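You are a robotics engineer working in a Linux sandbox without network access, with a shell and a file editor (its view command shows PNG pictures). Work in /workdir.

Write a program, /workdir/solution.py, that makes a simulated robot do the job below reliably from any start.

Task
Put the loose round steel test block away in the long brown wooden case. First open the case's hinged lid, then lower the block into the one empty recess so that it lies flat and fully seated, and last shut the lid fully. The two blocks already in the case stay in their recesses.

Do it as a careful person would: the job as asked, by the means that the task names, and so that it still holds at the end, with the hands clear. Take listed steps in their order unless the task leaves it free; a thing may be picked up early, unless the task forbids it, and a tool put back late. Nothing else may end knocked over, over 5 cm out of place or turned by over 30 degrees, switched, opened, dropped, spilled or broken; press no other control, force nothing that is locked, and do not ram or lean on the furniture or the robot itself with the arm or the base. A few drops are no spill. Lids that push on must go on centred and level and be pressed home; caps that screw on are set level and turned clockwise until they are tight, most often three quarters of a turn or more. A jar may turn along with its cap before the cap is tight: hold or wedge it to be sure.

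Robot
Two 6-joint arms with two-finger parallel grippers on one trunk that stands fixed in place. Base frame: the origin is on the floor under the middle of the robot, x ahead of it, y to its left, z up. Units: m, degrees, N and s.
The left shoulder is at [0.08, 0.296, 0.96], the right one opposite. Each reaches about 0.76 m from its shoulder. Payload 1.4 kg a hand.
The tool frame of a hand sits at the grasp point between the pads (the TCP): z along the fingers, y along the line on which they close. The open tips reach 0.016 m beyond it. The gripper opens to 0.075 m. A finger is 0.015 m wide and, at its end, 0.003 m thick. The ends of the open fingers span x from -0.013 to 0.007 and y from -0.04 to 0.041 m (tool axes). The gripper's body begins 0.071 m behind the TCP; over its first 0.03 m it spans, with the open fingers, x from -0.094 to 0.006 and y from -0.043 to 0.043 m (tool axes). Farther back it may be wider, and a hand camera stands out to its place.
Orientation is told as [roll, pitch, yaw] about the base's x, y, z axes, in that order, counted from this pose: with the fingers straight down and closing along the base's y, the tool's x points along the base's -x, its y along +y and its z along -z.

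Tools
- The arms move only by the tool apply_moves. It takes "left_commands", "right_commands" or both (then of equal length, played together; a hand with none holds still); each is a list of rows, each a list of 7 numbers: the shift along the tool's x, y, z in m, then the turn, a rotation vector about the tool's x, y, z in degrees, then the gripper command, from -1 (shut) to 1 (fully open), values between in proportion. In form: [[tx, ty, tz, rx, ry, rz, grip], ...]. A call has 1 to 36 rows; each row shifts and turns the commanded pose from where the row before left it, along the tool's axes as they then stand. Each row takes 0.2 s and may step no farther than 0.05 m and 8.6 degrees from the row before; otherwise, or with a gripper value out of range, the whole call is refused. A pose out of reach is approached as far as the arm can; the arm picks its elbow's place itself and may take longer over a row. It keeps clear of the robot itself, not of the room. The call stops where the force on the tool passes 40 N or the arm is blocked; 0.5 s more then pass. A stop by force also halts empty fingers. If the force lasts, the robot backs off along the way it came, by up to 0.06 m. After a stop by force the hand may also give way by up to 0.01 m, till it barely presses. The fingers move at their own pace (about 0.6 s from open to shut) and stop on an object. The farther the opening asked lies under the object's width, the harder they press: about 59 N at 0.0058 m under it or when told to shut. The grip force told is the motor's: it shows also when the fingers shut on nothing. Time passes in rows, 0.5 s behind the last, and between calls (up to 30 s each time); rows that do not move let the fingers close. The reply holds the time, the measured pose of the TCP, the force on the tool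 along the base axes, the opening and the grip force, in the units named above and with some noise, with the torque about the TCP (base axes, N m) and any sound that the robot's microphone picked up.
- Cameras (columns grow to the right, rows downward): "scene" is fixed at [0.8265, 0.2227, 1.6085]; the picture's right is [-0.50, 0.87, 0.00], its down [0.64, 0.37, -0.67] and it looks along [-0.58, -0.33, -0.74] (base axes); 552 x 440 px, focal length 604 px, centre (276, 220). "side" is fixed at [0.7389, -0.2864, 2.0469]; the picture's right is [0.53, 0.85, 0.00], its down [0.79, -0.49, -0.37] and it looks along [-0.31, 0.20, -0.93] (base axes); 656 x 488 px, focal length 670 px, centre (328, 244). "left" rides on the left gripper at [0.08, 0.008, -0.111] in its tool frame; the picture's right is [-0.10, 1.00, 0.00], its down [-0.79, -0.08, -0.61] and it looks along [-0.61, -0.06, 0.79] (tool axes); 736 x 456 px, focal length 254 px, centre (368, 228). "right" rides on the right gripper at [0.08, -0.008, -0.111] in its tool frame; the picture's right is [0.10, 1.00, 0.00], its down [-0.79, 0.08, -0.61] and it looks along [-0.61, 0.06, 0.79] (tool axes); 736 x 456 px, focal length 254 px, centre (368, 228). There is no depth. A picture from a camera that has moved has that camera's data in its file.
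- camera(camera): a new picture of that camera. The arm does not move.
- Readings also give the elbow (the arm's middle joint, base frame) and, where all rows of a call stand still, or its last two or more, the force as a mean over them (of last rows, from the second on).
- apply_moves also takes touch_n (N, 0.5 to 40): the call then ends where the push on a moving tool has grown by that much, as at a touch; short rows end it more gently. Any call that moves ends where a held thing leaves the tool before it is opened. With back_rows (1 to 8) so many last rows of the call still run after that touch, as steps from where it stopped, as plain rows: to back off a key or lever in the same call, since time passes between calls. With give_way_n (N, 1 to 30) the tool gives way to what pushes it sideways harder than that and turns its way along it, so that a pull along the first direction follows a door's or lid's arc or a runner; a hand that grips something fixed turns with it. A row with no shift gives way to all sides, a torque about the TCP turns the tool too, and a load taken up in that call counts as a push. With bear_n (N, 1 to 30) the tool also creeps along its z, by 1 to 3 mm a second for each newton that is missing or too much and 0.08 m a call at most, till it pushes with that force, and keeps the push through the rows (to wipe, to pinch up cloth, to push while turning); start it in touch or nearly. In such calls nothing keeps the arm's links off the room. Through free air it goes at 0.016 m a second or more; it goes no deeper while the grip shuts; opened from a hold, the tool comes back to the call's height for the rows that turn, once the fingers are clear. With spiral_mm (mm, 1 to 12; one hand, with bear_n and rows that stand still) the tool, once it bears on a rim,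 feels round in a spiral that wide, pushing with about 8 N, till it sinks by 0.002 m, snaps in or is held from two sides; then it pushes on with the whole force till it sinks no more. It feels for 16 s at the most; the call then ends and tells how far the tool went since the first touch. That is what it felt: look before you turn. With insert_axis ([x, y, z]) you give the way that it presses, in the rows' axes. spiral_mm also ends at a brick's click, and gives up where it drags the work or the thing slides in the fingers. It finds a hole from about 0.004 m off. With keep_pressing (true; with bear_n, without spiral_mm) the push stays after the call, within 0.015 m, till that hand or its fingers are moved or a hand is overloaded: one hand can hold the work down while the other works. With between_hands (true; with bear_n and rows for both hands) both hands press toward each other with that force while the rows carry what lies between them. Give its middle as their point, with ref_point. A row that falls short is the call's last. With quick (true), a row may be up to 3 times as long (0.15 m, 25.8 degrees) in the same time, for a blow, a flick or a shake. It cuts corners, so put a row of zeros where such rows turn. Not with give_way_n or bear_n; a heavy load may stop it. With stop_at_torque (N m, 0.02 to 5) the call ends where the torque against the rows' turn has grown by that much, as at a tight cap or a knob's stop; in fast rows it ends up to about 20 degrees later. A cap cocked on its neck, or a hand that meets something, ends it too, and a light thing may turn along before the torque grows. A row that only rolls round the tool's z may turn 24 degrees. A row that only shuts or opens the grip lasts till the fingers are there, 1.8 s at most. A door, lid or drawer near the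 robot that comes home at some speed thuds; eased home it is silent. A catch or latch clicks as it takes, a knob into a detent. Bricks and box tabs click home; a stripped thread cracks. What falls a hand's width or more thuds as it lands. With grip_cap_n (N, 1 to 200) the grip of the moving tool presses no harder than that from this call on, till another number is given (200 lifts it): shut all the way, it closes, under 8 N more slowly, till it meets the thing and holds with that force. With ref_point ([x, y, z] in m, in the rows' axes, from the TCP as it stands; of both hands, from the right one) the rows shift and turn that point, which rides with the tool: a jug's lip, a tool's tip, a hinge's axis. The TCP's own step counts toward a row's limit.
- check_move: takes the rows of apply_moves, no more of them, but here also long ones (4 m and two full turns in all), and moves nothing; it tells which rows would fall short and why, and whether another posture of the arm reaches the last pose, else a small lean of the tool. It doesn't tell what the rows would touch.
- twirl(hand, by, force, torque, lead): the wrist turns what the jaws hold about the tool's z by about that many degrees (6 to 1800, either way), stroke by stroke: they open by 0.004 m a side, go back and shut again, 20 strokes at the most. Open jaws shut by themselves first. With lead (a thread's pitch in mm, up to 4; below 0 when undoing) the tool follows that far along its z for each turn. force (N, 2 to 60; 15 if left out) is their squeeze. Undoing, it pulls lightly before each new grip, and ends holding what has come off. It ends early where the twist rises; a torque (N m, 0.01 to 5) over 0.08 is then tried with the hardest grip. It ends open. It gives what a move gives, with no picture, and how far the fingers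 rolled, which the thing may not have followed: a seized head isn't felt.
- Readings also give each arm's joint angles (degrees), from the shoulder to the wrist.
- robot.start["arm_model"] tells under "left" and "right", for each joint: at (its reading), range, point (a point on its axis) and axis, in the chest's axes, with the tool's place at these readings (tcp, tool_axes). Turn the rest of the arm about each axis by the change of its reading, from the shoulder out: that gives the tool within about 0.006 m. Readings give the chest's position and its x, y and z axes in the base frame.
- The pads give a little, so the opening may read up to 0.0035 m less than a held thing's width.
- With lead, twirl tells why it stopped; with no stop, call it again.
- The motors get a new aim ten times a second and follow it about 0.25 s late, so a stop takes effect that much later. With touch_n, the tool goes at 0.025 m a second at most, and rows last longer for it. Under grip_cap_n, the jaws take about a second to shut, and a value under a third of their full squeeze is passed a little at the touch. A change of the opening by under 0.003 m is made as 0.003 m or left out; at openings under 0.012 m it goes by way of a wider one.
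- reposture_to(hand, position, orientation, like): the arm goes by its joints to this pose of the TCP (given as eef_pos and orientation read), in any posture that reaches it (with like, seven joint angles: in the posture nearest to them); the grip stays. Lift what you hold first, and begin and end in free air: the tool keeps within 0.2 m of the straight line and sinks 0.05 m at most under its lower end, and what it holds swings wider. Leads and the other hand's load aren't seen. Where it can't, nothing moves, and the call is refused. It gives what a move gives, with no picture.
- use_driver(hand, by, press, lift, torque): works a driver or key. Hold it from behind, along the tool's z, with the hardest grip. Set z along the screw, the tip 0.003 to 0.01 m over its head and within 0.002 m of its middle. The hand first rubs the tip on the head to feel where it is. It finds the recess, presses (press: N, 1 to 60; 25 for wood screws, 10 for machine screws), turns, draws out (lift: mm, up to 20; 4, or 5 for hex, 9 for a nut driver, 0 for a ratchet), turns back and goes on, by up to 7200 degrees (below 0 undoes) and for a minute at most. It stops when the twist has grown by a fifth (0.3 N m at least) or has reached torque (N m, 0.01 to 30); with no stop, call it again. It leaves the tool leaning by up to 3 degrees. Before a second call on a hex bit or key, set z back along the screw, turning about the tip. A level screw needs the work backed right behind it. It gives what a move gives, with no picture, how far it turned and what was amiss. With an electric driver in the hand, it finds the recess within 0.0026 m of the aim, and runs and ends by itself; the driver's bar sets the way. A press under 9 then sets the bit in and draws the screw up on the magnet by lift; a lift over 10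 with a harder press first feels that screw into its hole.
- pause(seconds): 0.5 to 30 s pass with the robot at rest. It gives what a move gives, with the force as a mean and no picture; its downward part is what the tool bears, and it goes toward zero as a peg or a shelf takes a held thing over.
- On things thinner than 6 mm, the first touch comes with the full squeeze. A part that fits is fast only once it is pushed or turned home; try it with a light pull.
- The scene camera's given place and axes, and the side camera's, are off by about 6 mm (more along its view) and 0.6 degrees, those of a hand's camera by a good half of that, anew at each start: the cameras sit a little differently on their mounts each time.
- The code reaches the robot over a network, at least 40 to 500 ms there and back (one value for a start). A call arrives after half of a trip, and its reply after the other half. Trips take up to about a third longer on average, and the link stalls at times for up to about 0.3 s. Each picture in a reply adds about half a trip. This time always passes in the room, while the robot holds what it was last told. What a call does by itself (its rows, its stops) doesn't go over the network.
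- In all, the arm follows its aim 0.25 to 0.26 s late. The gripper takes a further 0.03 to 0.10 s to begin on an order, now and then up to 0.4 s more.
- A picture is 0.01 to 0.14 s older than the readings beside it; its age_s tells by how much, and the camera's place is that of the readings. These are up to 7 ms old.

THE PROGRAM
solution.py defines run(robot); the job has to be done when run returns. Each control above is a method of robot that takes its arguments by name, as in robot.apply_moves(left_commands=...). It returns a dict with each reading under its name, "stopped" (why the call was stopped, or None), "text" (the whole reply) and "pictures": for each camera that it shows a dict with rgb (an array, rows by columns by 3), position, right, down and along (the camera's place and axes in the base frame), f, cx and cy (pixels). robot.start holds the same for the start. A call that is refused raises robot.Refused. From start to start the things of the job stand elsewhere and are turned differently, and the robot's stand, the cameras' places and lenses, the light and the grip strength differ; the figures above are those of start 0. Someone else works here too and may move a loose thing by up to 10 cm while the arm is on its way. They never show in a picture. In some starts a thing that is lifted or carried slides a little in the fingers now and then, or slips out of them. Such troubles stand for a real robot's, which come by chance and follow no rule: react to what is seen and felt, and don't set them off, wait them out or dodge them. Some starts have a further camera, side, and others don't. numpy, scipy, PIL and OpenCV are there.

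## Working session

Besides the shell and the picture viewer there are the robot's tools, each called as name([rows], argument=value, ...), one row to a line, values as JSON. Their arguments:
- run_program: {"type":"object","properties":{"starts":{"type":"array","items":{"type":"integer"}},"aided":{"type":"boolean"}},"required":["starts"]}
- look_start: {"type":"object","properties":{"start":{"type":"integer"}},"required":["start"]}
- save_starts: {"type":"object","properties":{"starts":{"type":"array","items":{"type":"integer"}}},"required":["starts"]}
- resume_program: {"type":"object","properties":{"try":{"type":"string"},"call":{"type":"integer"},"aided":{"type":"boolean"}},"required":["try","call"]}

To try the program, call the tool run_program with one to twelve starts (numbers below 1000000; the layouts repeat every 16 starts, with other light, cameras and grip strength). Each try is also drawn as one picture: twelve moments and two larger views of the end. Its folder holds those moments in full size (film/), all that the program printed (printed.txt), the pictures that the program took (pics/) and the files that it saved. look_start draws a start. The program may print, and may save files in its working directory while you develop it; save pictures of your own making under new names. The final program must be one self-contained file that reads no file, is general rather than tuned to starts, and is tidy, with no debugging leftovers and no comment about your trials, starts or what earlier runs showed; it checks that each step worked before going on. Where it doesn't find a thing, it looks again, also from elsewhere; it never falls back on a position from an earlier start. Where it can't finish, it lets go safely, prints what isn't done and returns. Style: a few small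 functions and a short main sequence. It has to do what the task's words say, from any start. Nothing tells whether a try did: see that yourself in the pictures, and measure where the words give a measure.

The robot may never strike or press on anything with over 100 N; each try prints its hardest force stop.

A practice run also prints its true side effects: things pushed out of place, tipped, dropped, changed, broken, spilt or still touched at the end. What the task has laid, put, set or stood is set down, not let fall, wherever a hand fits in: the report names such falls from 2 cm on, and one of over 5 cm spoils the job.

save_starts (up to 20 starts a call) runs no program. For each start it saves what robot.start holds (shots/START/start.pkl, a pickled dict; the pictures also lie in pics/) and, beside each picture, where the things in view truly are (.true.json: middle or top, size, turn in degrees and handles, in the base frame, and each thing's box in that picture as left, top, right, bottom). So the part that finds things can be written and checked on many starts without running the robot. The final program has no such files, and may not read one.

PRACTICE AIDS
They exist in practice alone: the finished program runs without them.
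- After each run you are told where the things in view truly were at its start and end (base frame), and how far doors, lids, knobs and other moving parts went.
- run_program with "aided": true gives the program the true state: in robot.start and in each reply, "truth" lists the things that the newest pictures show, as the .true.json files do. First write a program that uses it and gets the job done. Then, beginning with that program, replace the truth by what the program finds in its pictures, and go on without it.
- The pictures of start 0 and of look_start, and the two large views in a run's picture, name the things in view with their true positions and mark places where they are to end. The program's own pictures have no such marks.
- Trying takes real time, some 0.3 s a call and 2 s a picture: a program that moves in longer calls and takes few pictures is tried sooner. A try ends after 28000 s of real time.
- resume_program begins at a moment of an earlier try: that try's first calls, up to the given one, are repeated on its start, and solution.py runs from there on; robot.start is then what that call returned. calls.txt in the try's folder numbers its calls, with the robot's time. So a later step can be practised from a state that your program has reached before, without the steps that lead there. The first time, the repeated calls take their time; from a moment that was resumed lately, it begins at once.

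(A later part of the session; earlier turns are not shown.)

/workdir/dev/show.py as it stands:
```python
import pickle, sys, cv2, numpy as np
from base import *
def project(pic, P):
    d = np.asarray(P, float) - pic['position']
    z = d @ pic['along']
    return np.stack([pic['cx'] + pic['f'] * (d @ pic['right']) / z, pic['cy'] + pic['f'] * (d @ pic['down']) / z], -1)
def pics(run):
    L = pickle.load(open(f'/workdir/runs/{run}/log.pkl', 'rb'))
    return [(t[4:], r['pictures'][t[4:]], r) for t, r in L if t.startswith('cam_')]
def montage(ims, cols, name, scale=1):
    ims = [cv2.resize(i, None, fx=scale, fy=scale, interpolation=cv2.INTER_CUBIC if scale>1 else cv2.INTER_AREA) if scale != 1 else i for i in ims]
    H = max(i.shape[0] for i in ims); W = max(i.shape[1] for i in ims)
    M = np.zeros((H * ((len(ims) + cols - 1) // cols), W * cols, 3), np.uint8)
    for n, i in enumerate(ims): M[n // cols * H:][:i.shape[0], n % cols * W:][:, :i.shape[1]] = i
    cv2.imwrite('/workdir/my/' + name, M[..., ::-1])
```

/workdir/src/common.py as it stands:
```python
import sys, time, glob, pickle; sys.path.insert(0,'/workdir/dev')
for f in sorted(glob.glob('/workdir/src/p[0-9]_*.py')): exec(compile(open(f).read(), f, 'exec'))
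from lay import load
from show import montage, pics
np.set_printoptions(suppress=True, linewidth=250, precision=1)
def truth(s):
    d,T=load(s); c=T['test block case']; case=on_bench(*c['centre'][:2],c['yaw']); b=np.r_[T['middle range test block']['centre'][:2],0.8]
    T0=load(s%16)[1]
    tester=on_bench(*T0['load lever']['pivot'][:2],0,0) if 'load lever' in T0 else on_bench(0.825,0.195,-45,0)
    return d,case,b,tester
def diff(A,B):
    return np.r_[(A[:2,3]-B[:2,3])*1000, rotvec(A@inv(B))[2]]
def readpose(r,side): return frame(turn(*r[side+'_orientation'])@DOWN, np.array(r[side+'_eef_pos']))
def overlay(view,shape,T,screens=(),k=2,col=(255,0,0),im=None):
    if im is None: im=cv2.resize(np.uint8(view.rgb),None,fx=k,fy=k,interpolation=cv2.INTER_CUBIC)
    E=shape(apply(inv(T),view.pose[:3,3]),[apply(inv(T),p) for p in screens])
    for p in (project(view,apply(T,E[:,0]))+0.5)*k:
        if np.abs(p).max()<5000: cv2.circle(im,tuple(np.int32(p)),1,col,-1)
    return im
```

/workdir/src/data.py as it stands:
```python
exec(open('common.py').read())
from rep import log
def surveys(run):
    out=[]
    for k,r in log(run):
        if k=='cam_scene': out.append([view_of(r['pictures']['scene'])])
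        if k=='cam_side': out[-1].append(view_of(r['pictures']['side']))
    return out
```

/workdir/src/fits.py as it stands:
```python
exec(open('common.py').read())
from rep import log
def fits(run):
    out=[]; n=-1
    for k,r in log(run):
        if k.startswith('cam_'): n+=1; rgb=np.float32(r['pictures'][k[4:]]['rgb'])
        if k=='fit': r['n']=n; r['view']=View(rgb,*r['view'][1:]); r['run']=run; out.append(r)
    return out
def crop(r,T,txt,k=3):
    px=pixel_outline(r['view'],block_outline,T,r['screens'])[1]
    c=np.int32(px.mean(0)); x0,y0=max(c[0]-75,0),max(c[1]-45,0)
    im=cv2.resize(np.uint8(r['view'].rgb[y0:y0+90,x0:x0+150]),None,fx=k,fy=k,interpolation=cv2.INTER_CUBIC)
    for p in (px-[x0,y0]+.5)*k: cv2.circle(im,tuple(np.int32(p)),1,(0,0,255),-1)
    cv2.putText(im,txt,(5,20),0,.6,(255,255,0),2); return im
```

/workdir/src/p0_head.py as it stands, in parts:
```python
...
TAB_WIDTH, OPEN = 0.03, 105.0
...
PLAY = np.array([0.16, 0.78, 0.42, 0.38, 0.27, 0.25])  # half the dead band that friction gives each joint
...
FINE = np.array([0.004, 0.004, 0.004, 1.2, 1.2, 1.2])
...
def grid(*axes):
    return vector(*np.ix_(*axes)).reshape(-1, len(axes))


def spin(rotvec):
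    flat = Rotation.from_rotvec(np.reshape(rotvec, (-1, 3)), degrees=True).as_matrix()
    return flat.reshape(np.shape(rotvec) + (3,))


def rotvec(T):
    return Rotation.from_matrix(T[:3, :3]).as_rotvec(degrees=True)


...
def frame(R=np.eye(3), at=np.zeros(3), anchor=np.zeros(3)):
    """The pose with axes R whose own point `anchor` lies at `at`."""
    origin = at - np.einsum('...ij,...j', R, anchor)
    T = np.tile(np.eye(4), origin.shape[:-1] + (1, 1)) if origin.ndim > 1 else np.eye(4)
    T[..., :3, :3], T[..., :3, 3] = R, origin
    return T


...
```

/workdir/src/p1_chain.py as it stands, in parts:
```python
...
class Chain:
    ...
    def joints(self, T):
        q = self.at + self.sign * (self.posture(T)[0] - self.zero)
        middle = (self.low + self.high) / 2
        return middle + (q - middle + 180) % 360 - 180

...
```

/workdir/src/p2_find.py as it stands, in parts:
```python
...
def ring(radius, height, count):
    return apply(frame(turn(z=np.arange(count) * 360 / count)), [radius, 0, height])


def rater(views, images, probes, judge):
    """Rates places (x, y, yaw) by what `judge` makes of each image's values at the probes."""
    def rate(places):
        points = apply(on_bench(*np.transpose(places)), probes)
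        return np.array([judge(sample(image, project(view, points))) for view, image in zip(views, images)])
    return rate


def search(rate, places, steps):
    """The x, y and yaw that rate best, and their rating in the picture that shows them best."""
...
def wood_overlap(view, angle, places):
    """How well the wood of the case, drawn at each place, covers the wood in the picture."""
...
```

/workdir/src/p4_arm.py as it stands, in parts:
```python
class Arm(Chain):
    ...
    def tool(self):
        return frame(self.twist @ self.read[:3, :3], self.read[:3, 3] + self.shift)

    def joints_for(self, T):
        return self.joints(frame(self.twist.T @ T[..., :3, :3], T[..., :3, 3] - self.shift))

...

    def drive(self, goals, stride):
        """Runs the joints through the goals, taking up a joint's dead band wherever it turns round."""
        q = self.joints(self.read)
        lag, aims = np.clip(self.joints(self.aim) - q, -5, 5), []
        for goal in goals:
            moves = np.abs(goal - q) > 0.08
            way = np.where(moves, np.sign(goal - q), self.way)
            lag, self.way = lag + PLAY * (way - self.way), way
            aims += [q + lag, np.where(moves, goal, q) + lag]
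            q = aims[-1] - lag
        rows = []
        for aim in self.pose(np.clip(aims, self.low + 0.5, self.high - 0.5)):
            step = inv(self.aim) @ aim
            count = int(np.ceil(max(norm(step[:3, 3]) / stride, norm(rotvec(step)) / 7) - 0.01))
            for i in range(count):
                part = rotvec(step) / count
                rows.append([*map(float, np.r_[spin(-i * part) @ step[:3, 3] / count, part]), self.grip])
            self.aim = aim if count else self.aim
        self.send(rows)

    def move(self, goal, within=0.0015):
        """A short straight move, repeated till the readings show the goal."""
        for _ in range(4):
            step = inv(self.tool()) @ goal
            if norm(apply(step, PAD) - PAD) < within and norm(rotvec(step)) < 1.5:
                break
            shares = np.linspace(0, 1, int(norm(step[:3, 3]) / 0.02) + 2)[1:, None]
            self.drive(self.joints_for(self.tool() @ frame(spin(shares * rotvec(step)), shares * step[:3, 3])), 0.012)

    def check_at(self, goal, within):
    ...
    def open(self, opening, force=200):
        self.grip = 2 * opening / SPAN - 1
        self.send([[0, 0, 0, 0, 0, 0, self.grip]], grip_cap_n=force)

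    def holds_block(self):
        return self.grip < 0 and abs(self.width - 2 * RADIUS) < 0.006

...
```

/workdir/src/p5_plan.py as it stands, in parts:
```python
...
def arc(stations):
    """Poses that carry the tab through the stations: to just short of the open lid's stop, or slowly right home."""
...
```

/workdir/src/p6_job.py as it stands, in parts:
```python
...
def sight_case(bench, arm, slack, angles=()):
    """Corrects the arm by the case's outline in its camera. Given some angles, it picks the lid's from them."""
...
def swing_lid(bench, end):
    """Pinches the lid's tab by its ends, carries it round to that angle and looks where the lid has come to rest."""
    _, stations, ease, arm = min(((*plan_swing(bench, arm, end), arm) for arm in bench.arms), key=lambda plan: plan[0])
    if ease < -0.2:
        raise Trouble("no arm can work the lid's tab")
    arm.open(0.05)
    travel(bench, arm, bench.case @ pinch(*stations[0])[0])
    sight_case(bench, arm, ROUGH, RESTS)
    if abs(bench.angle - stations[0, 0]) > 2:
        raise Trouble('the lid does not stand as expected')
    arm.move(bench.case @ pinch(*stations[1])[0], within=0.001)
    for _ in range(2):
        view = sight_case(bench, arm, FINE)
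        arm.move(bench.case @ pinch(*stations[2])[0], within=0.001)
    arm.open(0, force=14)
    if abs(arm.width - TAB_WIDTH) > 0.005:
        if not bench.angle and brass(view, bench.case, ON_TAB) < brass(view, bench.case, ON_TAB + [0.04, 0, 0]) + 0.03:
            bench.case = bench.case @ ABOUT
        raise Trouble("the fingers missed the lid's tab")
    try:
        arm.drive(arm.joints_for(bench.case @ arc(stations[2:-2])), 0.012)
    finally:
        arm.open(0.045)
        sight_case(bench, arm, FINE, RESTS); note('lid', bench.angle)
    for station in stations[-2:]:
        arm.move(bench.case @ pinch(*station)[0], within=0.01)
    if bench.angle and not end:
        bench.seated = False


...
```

```bash
cd /workdir/src; python3 - <<'E'
a=open('p4_arm.py').read()
i=a.index('    def drive('); k=a.index('        rows = []\n')
a=a[:i]+'''    def sag(self):
        """How far the joints hang behind their aim, beyond their dead band."""
        return np.clip(self.joints(self.aim) - self.joints(self.read) - PLAY * self.way, -5, 5)

    def drive(self, goals, stride, sag=None):
        """Runs the joints through the goals, allowing for their sag and for the dead band wherever one turns round."""
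        q, sag, aims = self.joints(self.read), self.sag() if sag is None else sag, []
        for goal in goals:
            moves = np.abs(goal - q) > 0.08
            self.way = np.where(moves, np.sign(goal - q), self.way)
            before, q = q, np.where(moves, goal, q)
            aims += [before + sag + PLAY * self.way, q + sag + PLAY * self.way]
'''+a[k:]
a=a.replace('''        """A short straight move, repeated till the readings show the goal."""
''','''        """A short straight move, repeated till the readings show the goal; an empty hand does not insist at a touch."""
        free, insist = self.sag(), 5 if self.holds_block() else 0.6
''').replace('''            self.drive(self.joints_for(self.tool() @ frame(spin(shares * rotvec(step)), shares * step[:3, 3])), 0.012)
''','''            way = self.tool() @ frame(spin(shares * rotvec(step)), shares * step[:3, 3])
            self.drive(self.joints_for(way), 0.012, np.clip(self.sag(), free - insist, free + insist))
''')
open('p4_arm.py','w').write(a)
j=open('p6_job.py').read()
j=j.replace('''    for _ in range(2):
        view = sight_case(bench, arm, FINE)
''','''    free_sag = arm.sag()
    for _ in range(2):
        view = sight_case(bench, arm, FINE)
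''').replace("arc(stations[2:-2])), 0.012)","arc(stations[2:-2])), 0.012, free_sag)")
open('p6_job.py','w').write(j)
E
cat > t_angles.py <<'E'
exec(open('fits.py').read())
np.set_printoptions(precision=2)
for run in sys.argv[1:]:
  for run in [p.split('/')[-1] for p in sorted(glob.glob(f'/workdir/runs/{run}*'))]:
    F=[r for r in fits(run) if r['kind']=='case']
    for n in sorted({r['n'] for r in F}):
        G=[r for r in F if r['n']==n]
        if len(G)>1:
            s=np.array([r['share'] for r in G]); o=np.argsort(s)[::-1]
            if s[o[0]]-s[o[1]]<0.15 or G[o[0]]['ang'] not in (0,OPEN): print(run,n,'R' if G[0]['slack'][0]>.01 else 'F',[(int(G[i]['ang']),round(float(s[i]),2),G[i]['d'].round().astype(int).tolist()) for i in o[:3]])
E
python3 t_angles.py 022; python3 rep.py 022_start106 q 7 15 18 21 26 29 >/dev/null
```

```text
022_start100 7 F [(0, 0.77, [-6, -2, -6]), (7, 0.77, [-7, -2, -7]), (105, 0.75, [2, 3, 2])]
022_start101 7 F [(7, 0.54, [1, -1, 5]), (0, 0.31, [1, -1, 6]), (82, 0.17, [0, 1, -2])]
022_start101 10 R [(86, 0.77, [4, -10, 13]), (82, 0.65, [8, -13, 14]), (90, 0.64, [3, -6, 13])]
022_start101 13 R [(86, 0.68, [3, -12, 15]), (82, 0.64, [6, -15, 16]), (90, 0.62, [0, -8, 14])]
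022_start106 21 R [(90, 0.93, [5, 0, 1]), (86, 0.88, [6, 3, -7]), (82, 0.74, [0, 15, -5])]
022_start106 24 R [(90, 0.92, [3, 0, 0]), (86, 0.9, [2, 8, -4]), (82, 0.86, [-4, 14, -10])]
022_start29 7 F [(105, 0.78, [0, -1, 1]), (0, 0.74, [-1, -9, -9]), (7, 0.72, [-1, -10, -10])]
022_start97 24 R [(0, 0.99, [5, -4, 0]), (7, 0.95, [4, -4, 0]), (105, 0.74, [7, -1, 13])]
022_start97 27 R [(0, 0.97, [4, -4, 0]), (7, 0.9, [3, -4, 0]), (105, 0.74, [6, -1, 13])]
```

View /workdir/my/rep.png

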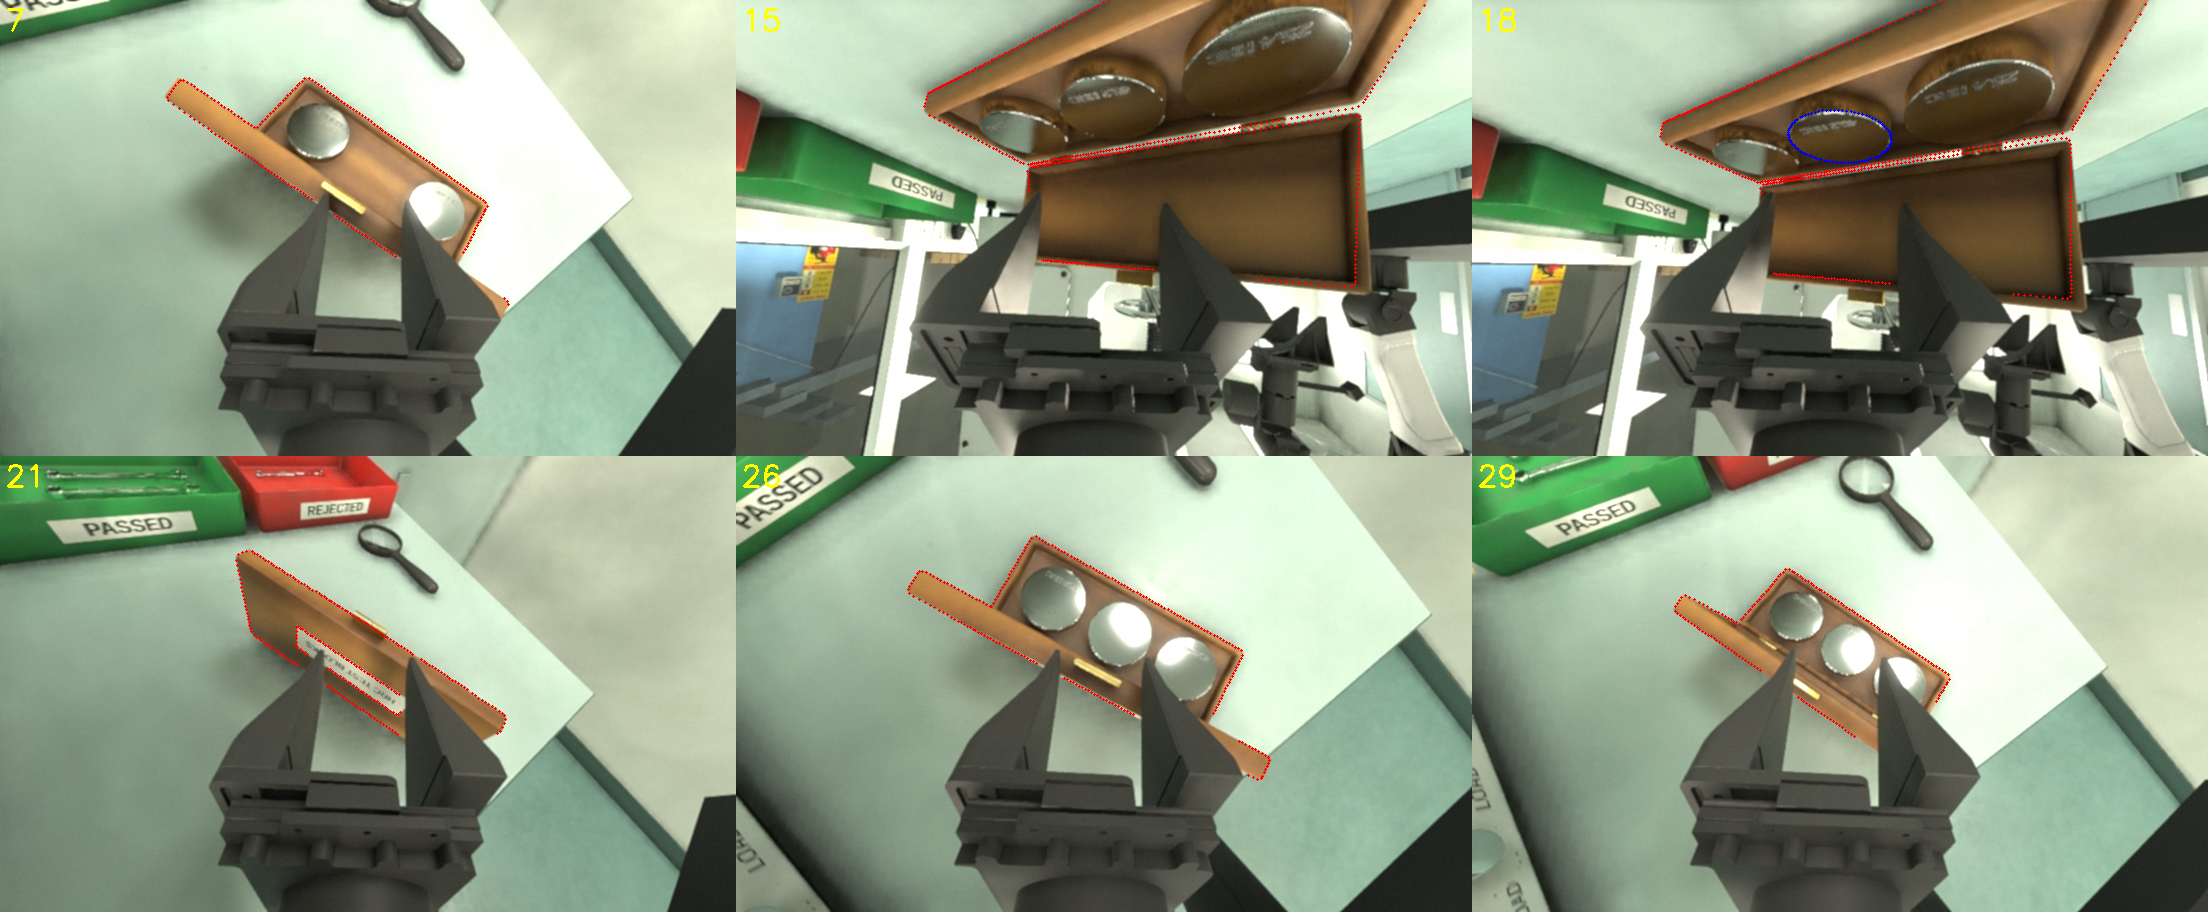

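```bash
cd /workdir/src; python3 rep.py 022_start106 q 8 9 10 13 14 16 | sed -n 12,48p; cp ../my/rep.png ../my/a.png;  python3 rep.py 022_start97 q 14 15 16 17 24 27 | sed -n 32,75p
```

```text
plan_route right [0.8 0.8 1.3]
 fit#4 case 0.99 n203 a0.0 [ 1.1  4.2 -0.2] [ 1.4 -0.2  0.5]
 fit#5 case 0.96 n192 a0.0 [ 0.8  0.1 -0.1] [0.1 0.1 0.2]
 fit#6 case 0.89 n205 a0.0 [-1.3  1.2 -0.1] [ 0.1  0.1 -0. ]
  grip 0.0297 15.3
   !! 59.2 stopped in row 10 (right hand): the held thing left the tool; the commanded pose is now the measured one ['stopped in row 10 (right hand): the held thing left the tool; the commanded pose is now the measured one']
  grip 0.0448 0.0
 fit#7 case 0.92 n198 a105.0 [ 3.  -3.6 -1.6] [ 0.1  0.1 -1.9]
lid 105.0
TROUBLE stopped in row 10 (right hand): the held thing left the tool; the commanded pose is now the measured one
plan_route right [-0.2 -0.2  0.9]
find_case [ 553.5 -107.7   25.2] 82.0 0.77
find_block [ 468.5 -174.7    0. ] 0.62
plan_route left [0.9 0.9 1.4]
plan_route left [1.4 0.9 0.9]
find_case [ 555.8 -109.2   24.2] 82.0 0.77
find_block [450.4  65.    0. ] 0.91
plan_carry right 0.91 [ 555.8 -109.2  807. ] tilt 45
  grip 0.075 0.0
plan_route right [0.9 0.9 2.1]
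 fit#11 block 1.00 n96 aNone [5.  6.1 0.3] [2.  0.4 0.1]
 fit#12 block 0.99 n96 aNone [-2.   1.   1.3] [-0.2  0.5 -0. ]
  grip 0.0627 57.6
plan_route right [1.4 0.9 0.9]
 fit#13 case 0.64 n319 a105.0 [-3.6 -2.1  0.4] [-0.3 -1.2 -0.6]
 fit#14 case 0.65 n318 a105.0 [-0.1  2.2  1.2] [ 0.3 -0.3 -0. ]
  grip 0.0717 0.0
 fit#15 case 0.46 n442 a105.0 [ 0.4 -2.4 -1.3] [ 1.4  0.8 -0.1]
TROUBLE the case does not show as expected
plan_route right [1.1 0.9 0.9]
find_case [ 553.3 -107.5   24.7] 82.0 0.75
find_block [ 553.5 -113.2    0. ] 0.95
plan_carry right 0.91 [ 553.3 -107.5  807. ] tilt 45
  grip 0.0748 0.1
plan_route right [0.6 0.6 1.3]
 fit#18 case 0.53 n424 a105.0 [2.3 2.8 2.3] [ 1.4 -0.5 -0.9]
 fit#18 block 0.75 n96 aNone [-1.5  0.3  2.1] [0.2 0.1 0. ]
find_case [562.5 -32.5 -80. ] 105.0 0.88
find_block [388.6 -41.    0. ] 0.98
plan_carry right 0.91 [562.5 -32.5 807. ] tilt 45
  grip 0.0749 0.2
plan_route right [0.8 0.8 2.3]
 fit#13 block 0.98 n96 aNone [9.3 1.5 7.3] [ 0.  -1.7  0.1]
 fit#14 block 1.00 n96 aNone [ 0.6 -1.6  0.2] [ 0.1 -0.2 -0. ]
  grip 0.063 53.6
plan_route right [1.4 0.9 0.9]
   !! 127.0 stopped in row 21 (right hand): the held thing left the tool; the commanded pose is now the measured one ['stopped in row 21 (right hand): the held thing left the tool; the commanded pose is now the measured one']
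TROUBLE stopped in row 21 (right hand): the held thing left the tool; the commanded pose is now the measured one
  grip 0.0499 0.1
plan_route right [1.8 0.9 0.9]
find_case [562.5 -32.5 -80. ] 105.0 0.83
find_block [512.  -10.6   0. ] 0.93
plan_carry right 0.91 [562.5 -32.5 807. ] tilt 45
  grip 0.0749 0.0
plan_route right [0.9 0.9 1.9]
 fit#17 case 0.67 n409 a105.0 [4.9 1.8 8.5] [-0.2 -3.2  0.9]
 fit#17 block 0.84 n96 aNone [ 1.  -8.3  8.3] [ 0.2 -0.  -0.2]
seated False [-22.  -46.4   8.3]
nb 1 2
 fit#18 case 0.65 n404 a105.0 [ 0.8 -1.6  0.4] [-0.2 -0.1 -0.4]
  grip 0.0625 53.8
plan_route right [1.4 0.9 0.9]
 fit#19 case 0.83 n352 a105.0 [-2.1  2.3  0.6] [0.1 0.7 0.8]
 fit#20 case 0.85 n328 a105.0 [ 0.1 -0.1  0. ] [-0.  -0.1 -0.1]
  grip 0.0722 0.0
 fit#21 case 0.75 n445 a105.0 [-0.6 -0.5 -1.4] [0.1 0.1 0.1]
 fit#21 block 0.88 n96 aNone [ 1.3  0.9 -0.2] [-0.1  0.3  0. ]
seated True [-0.8  1.1  0. ]
nb 0 1
plan_route right [1.2 0.9 0.9]
find_case [560.8 -32.5 -80. ] 105.0 0.8
plan_swing right 0.25 0.98
plan_swing left 0.65 0.97
  grip 0.05 0.0
plan_route right [0.7 0.7 1.6]
 fit#24 case 0.99 n385 a0.0 [ 4.7 -4.4  0.2] [-0.8 -0.9  0.7]
TROUBLE the lid does not stand as expected
plan_route right [1.9 0.9 0.9]
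find_case [562.5 -32.5 -80. ] 105.0 0.8
plan_swing right 0.26 0.94
plan_swing left 0.66 0.93
```

View /workdir/my/a.png

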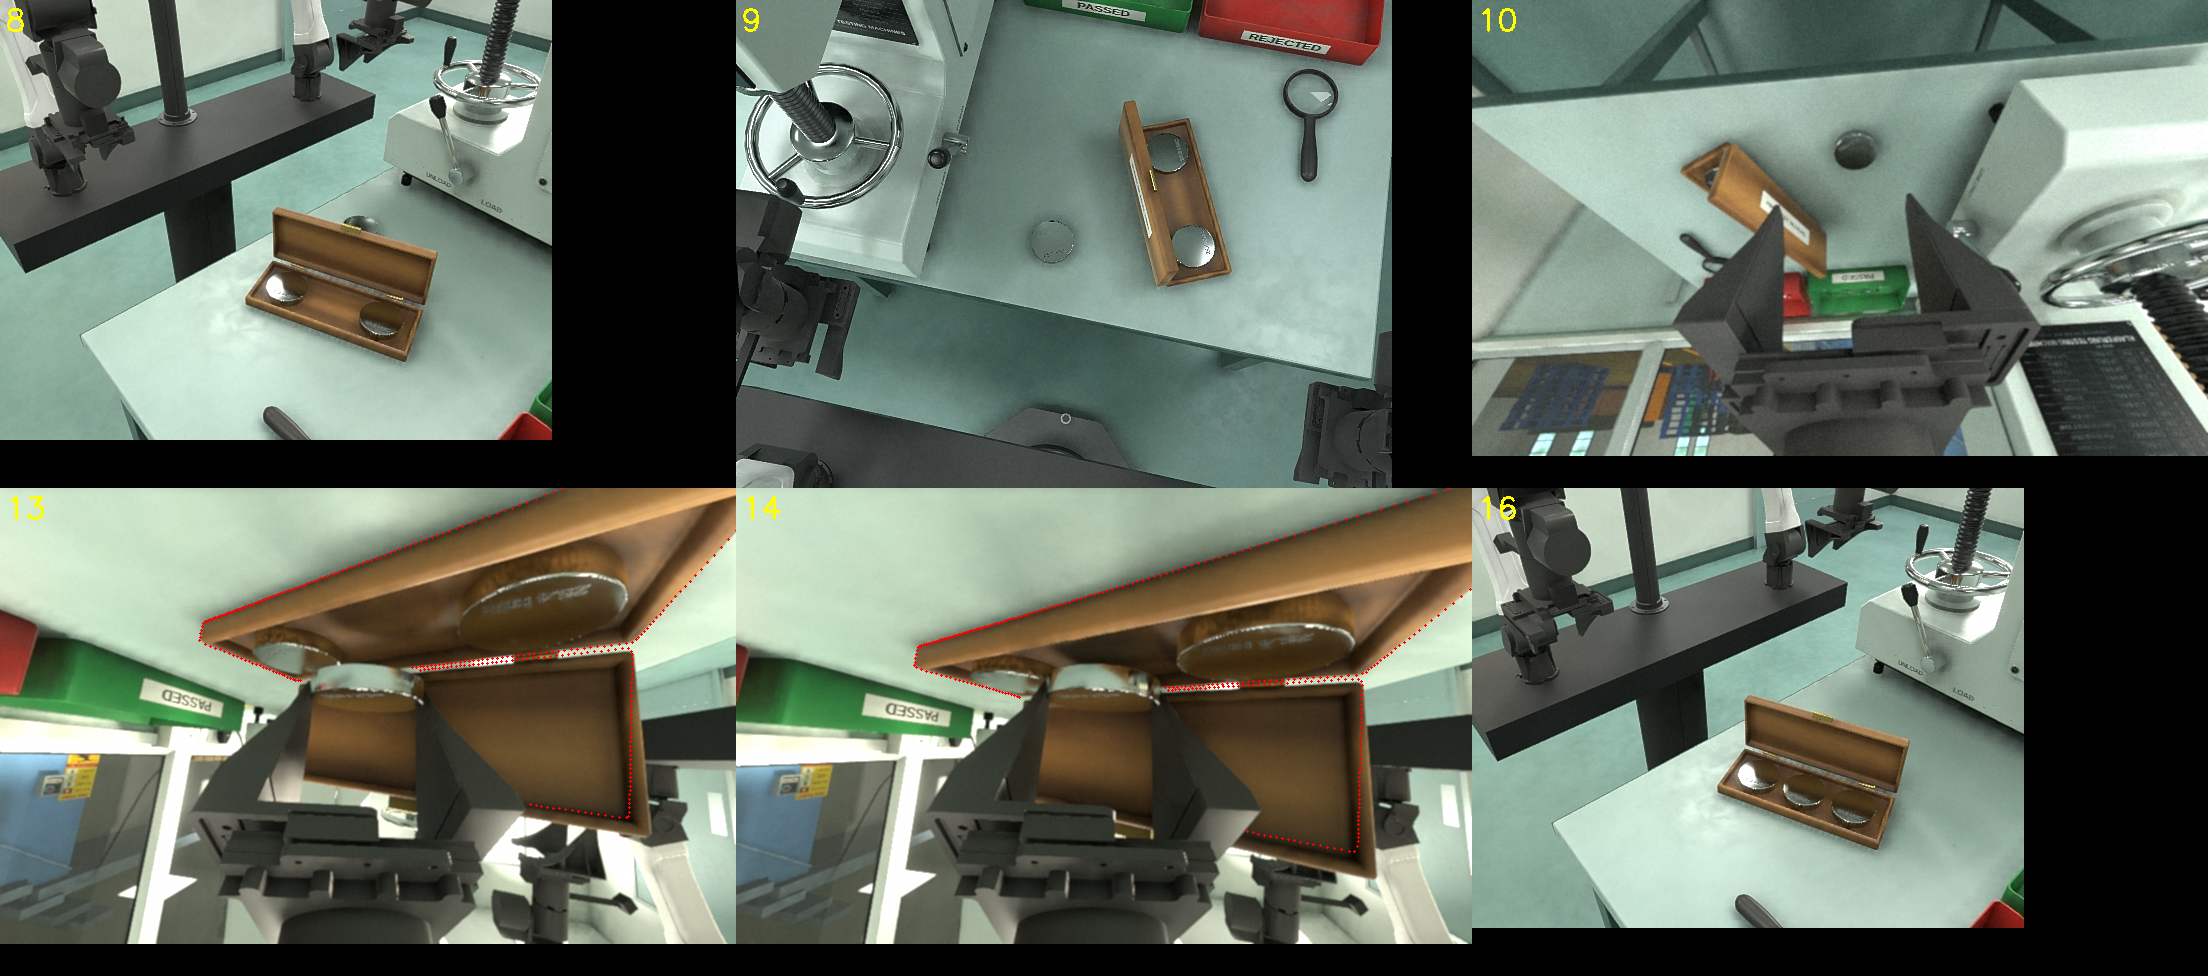

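View /workdir/my/rep.png

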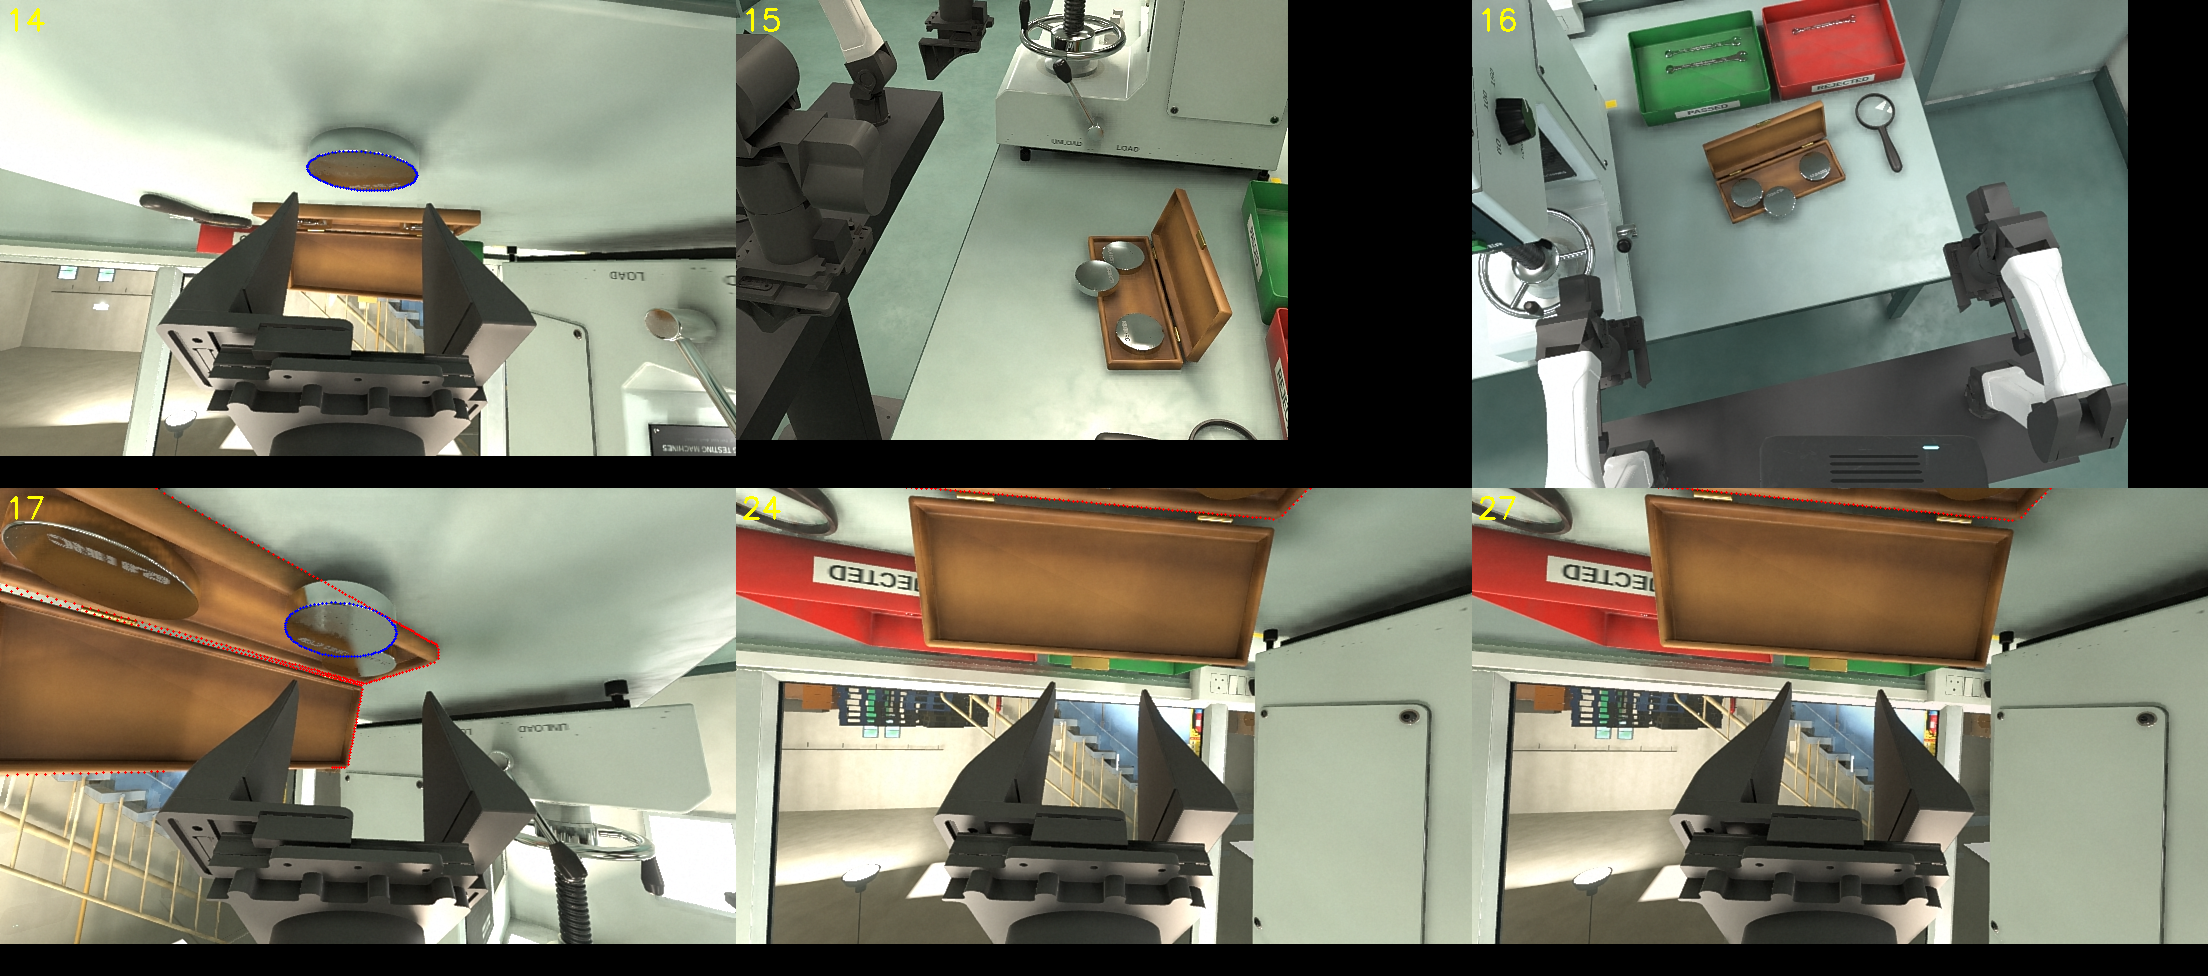

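```bash
cd /workdir/src; cat > t_ang.py <<'E'
exec(open('data.py').read())
np.set_printoptions(precision=2)
half=int(sys.argv[1])
runs=[p.split('/')[-1] for p in sorted(glob.glob('/workdir/runs/02[0-9]_start*'))][half::2]
def scores(views):
    places = grid(np.arange(0.25, 0.85, 0.025), np.arange(-0.45, 0.45, 0.025), np.arange(0, 360, 20))
    near_wood = rater(views, map(wooden, views), ring(0.04, 0.02, 8), average)(places).sum(0)
    places, found = places[np.argsort(near_wood)[-1200:]], []
    for angle in (0.0, 82.0, OPEN):
        place, _ = search(lambda some: [wood_overlap(view, angle, some) for view in views], places, [0.025, 0.025, 20])
        found.append([search(lambda some: [wood_overlap(view, angle, some)], place[None], [0.025, 0.025, 6])[1] for view in views])
    return np.array(found).mean(1)
for run in runs:
    S=surveys(run)
    for V in (S[1],S[-2]): print(run,scores(V),scores(V[:1]))
E
export OMP_NUM_THREADS=1 OPENBLAS_NUM_THREADS=1; time (python3 t_ang.py 0 > o1.txt & python3 t_ang.py 1 >o2.txt; wait); cat o1.txt o2.txt; python3 rep.py 022_start29 17 18 19 22 23 24 25 26 | awk '/fit#15/,/fit#26/'
```

```text
020_start1 [0.42 0.64 0.91] [0.32 0.61 0.89]
020_start1 [0.35 0.48 0.79] [0.22 0.44 0.76]
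020_start11 [0.41 0.62 0.81] [0.33 0.63 0.9 ]
020_start11 [0.3  0.42 0.62] [0.25 0.47 0.78]
020_start15 [0.45 0.68 0.94] [0.44 0.75 0.94]
020_start15 [0.44 0.56 0.85] [0.46 0.68 0.88]
020_start6 [0.17 0.43 0.64] [0.4  0.62 0.77]
020_start6 [0.04 0.15 0.37] [0.42 0.55 0.71]
020_start9 [0.33 0.59 0.82] [0.4  0.65 0.85]
020_start9 [0.18 0.25 0.54] [0.38 0.49 0.72]
021_start15 [0.45 0.68 0.94] [0.44 0.74 0.94]
021_start15 [0.45 0.56 0.84] [0.46 0.67 0.88]
021_start21 [0.36 0.5  0.76] [0.29 0.34 0.58]
021_start21 [0.31 0.4  0.67] [0.28 0.3  0.54]
021_start29 [0.39 0.47 0.87] [0.36 0.31 0.78]
021_start29 [0.34 0.31 0.74] [0.36 0.14 0.66]
022_start100 [0.38 0.7  0.95] [0.41 0.67 0.95]
022_start100 [0.29 0.54 0.82] [0.34 0.46 0.79]
022_start106 [0.38 0.7  0.64] [0.42 0.77 0.71]
022_start106 [0.27 0.55 0.72] [0.44 0.69 0.75]
022_start29 [0.38 0.47 0.87] [0.36 0.32 0.78]
022_start29 [0.35 0.32 0.75] [0.36 0.15 0.66]
020_start10 [0.44 0.81 0.64] [0.46 0.81 0.69]
020_start10 [0.3  0.51 0.66] [0.44 0.69 0.78]
020_start12 [0.39 0.65 0.95] [0.38 0.65 0.95]
020_start12 [0.27 0.49 0.84] [0.3  0.49 0.82]
020_start4 [0.42 0.65 0.89] [0.39 0.63 0.96]
020_start4 [0.39 0.54 0.81] [0.31 0.48 0.85]
020_start8 [0.23 0.52 0.7 ] [0.36 0.62 0.73]
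020_start8 [0.09 0.23 0.45] [0.37 0.57 0.68]
021_start10 [0.37 0.66 0.83] [0.42 0.76 0.86]
021_start10 [0.32 0.54 0.73] [0.43 0.72 0.81]
021_start18 [0.3  0.59 0.77] [0.51 0.68 0.88]
021_start18 [0.26 0.43 0.63] [0.54 0.53 0.75]
021_start26 [0.91 0.31 0.11] [0.93 0.47 0.5 ]
021_start26 [0.08 0.07 0.32] [0.51 0.54 0.76]
021_start6 [0.18 0.43 0.64] [0.4  0.62 0.77]
021_start6 [0.04 0.15 0.36] [0.42 0.54 0.7 ]
022_start101 [0.51 0.88 0.59] [0.58 0.89 0.65]
022_start101 [0.45 0.43 0.77] [0.52 0.37 0.74]
022_start110 [0.43 0.67 0.86] [0.42 0.74 0.91]
022_start110 [0.41 0.52 0.69] [0.44 0.69 0.87]
022_start97 [0.44 0.64 0.85] [0.38 0.63 0.88]
022_start97 [0.46 0.54 0.76] [0.4  0.53 0.8 ]
 fit#15 block 0.94 n96 aNone [ -3.8 -14.5  -2.5] [ 0.4  1.3 -0.2]
  move 4 err [-2.4 -0.3 -3.5] [-0.1  0.2  0.2] F [2.3, 4.0, -2.0]
 fit#16 block 0.85 n96 aNone [-0.5  2.7  0.2] [ 0.1 -0.3  0. ]
  move 2 err [ 0.7 -0.8 -0.4] [-0.  -0.3  0.1] F [-1.5, -3.2, 1.6]
  grip 0.0627 58.7
  move 2 err [0.2 2.3 2.7] [ 0.7 -0.   0.1] F [4.2, 5.1, -3.9]
plan_route right [0.5 0.5 1. ]
 fit#17 case 0.85 n361 a105.0 [ 2.2 -0.1 -4.2] [ 0.2  2.3 -1.6]
  move 4 err [-0.1 -1.3 -0.3] [-0.2  0.   0. ] F [-1.1, 0.4, -0.4]
 fit#18 case 0.77 n323 a105.0 [-0.3  0.4 -0.4] [-0.2  0.1  0.2]
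  move 3 err [ 0.1  0.2 -0.9] [-0.1  0.1 -0.3] F [-5.1, -0.8, -2.5]
  grip 0.0717 0.1
  move 2 err [-2.9  0.  -2.1] [-0.2  0.5 -0. ] F [2.3, -0.4, 1.5]
 fit#19 case 0.92 n442 a105.0 [-1.9  1.3 -0.1] [ 0.3 -0.1 -0.1]
 fit#19 block 0.90 n96 aNone [-1.3 -4.9 -0.6] [ 0.2 -0.3 -0. ]
seated False [-1.3 -5.9  0. ]
nb 1 0
  move 0 err [0. 0. 0.] [-0.  0. -0.] F [2.3, -0.4, 1.5]
plan_route right [1.2 0.9 0.9]
find_case [530.  -70.   -6.7] 105.0 0.83
find_block [529.  -72.1   0. ] 0.92
plan_carry right 0.91 [530. -70. 807.] tilt 45
  grip 0.0749 0.1
plan_route right [0.7 0.7 1.3]
 fit#22 case 0.77 n466 a105.0 [ -4.7 -12.2  -7.2] [ 0.8  3.4 -1.4]
 fit#22 block 0.94 n96 aNone [-0.4 -2.6 -0.5] [ 0.3 -0.6 -0. ]
seated False [-1.4 -5.7  0. ]
nb 0 2
  move 4 err [-1.1 -0.  -1.9] [-0.1 -0.2  0. ] F [-1.1, -1.1, 1.3]
 fit#23 case 0.69 n390 a105.0 [-0.   0.5  0. ] [-0.4  0.2  0. ]
  move 1 err [-0.3  0.2 -0.3] [0.  0.1 0.1] F [-4.2, -0.5, 2.7]
  grip 0.0627 58.5
  move 2 err [-1.3  0.1  1. ] [-0.2  0.2 -0.1] F [-1.1, -0.7, -5.6]
plan_route right [1.1 1.  1. ]
 fit#24 case 0.79 n358 a105.0 [0.2 0.2 1. ] [ 0.3 -0.2 -0.1]
  move 3 err [-0.8  0.2 -0.5] [-0.2  0.2  0.2] F [3.6, 1.1, -5.1]
 fit#25 case 0.76 n324 a105.0 [0.5 0.1 0.4] [-0.1 -0.1 -0. ]
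  move 3 err [-0.4  0.1  0.5] [0.1 0.2 0.2] F [-5.0, -2.1, -2.4]
   !! 262.7 None ["right hand out of reach, approached as far as the arm can: row 1 (row 1: the arm can't take that pose from this posture; short by 0.0 m and 5.0 degrees)"]
  grip 0.0717 0.0
  move 1 err [-1.3  2.4  4.1] [-0.3  1.3 -0.1] F [0.7, -0.6, -2.3]
 fit#26 case 0.89 n450 a105.0 [-0.9 -1.4 -0.3] [ 0.3  0.1 -0.1]
real	0m46.538s
user	1m23.103s
sys	0m1.332s
```

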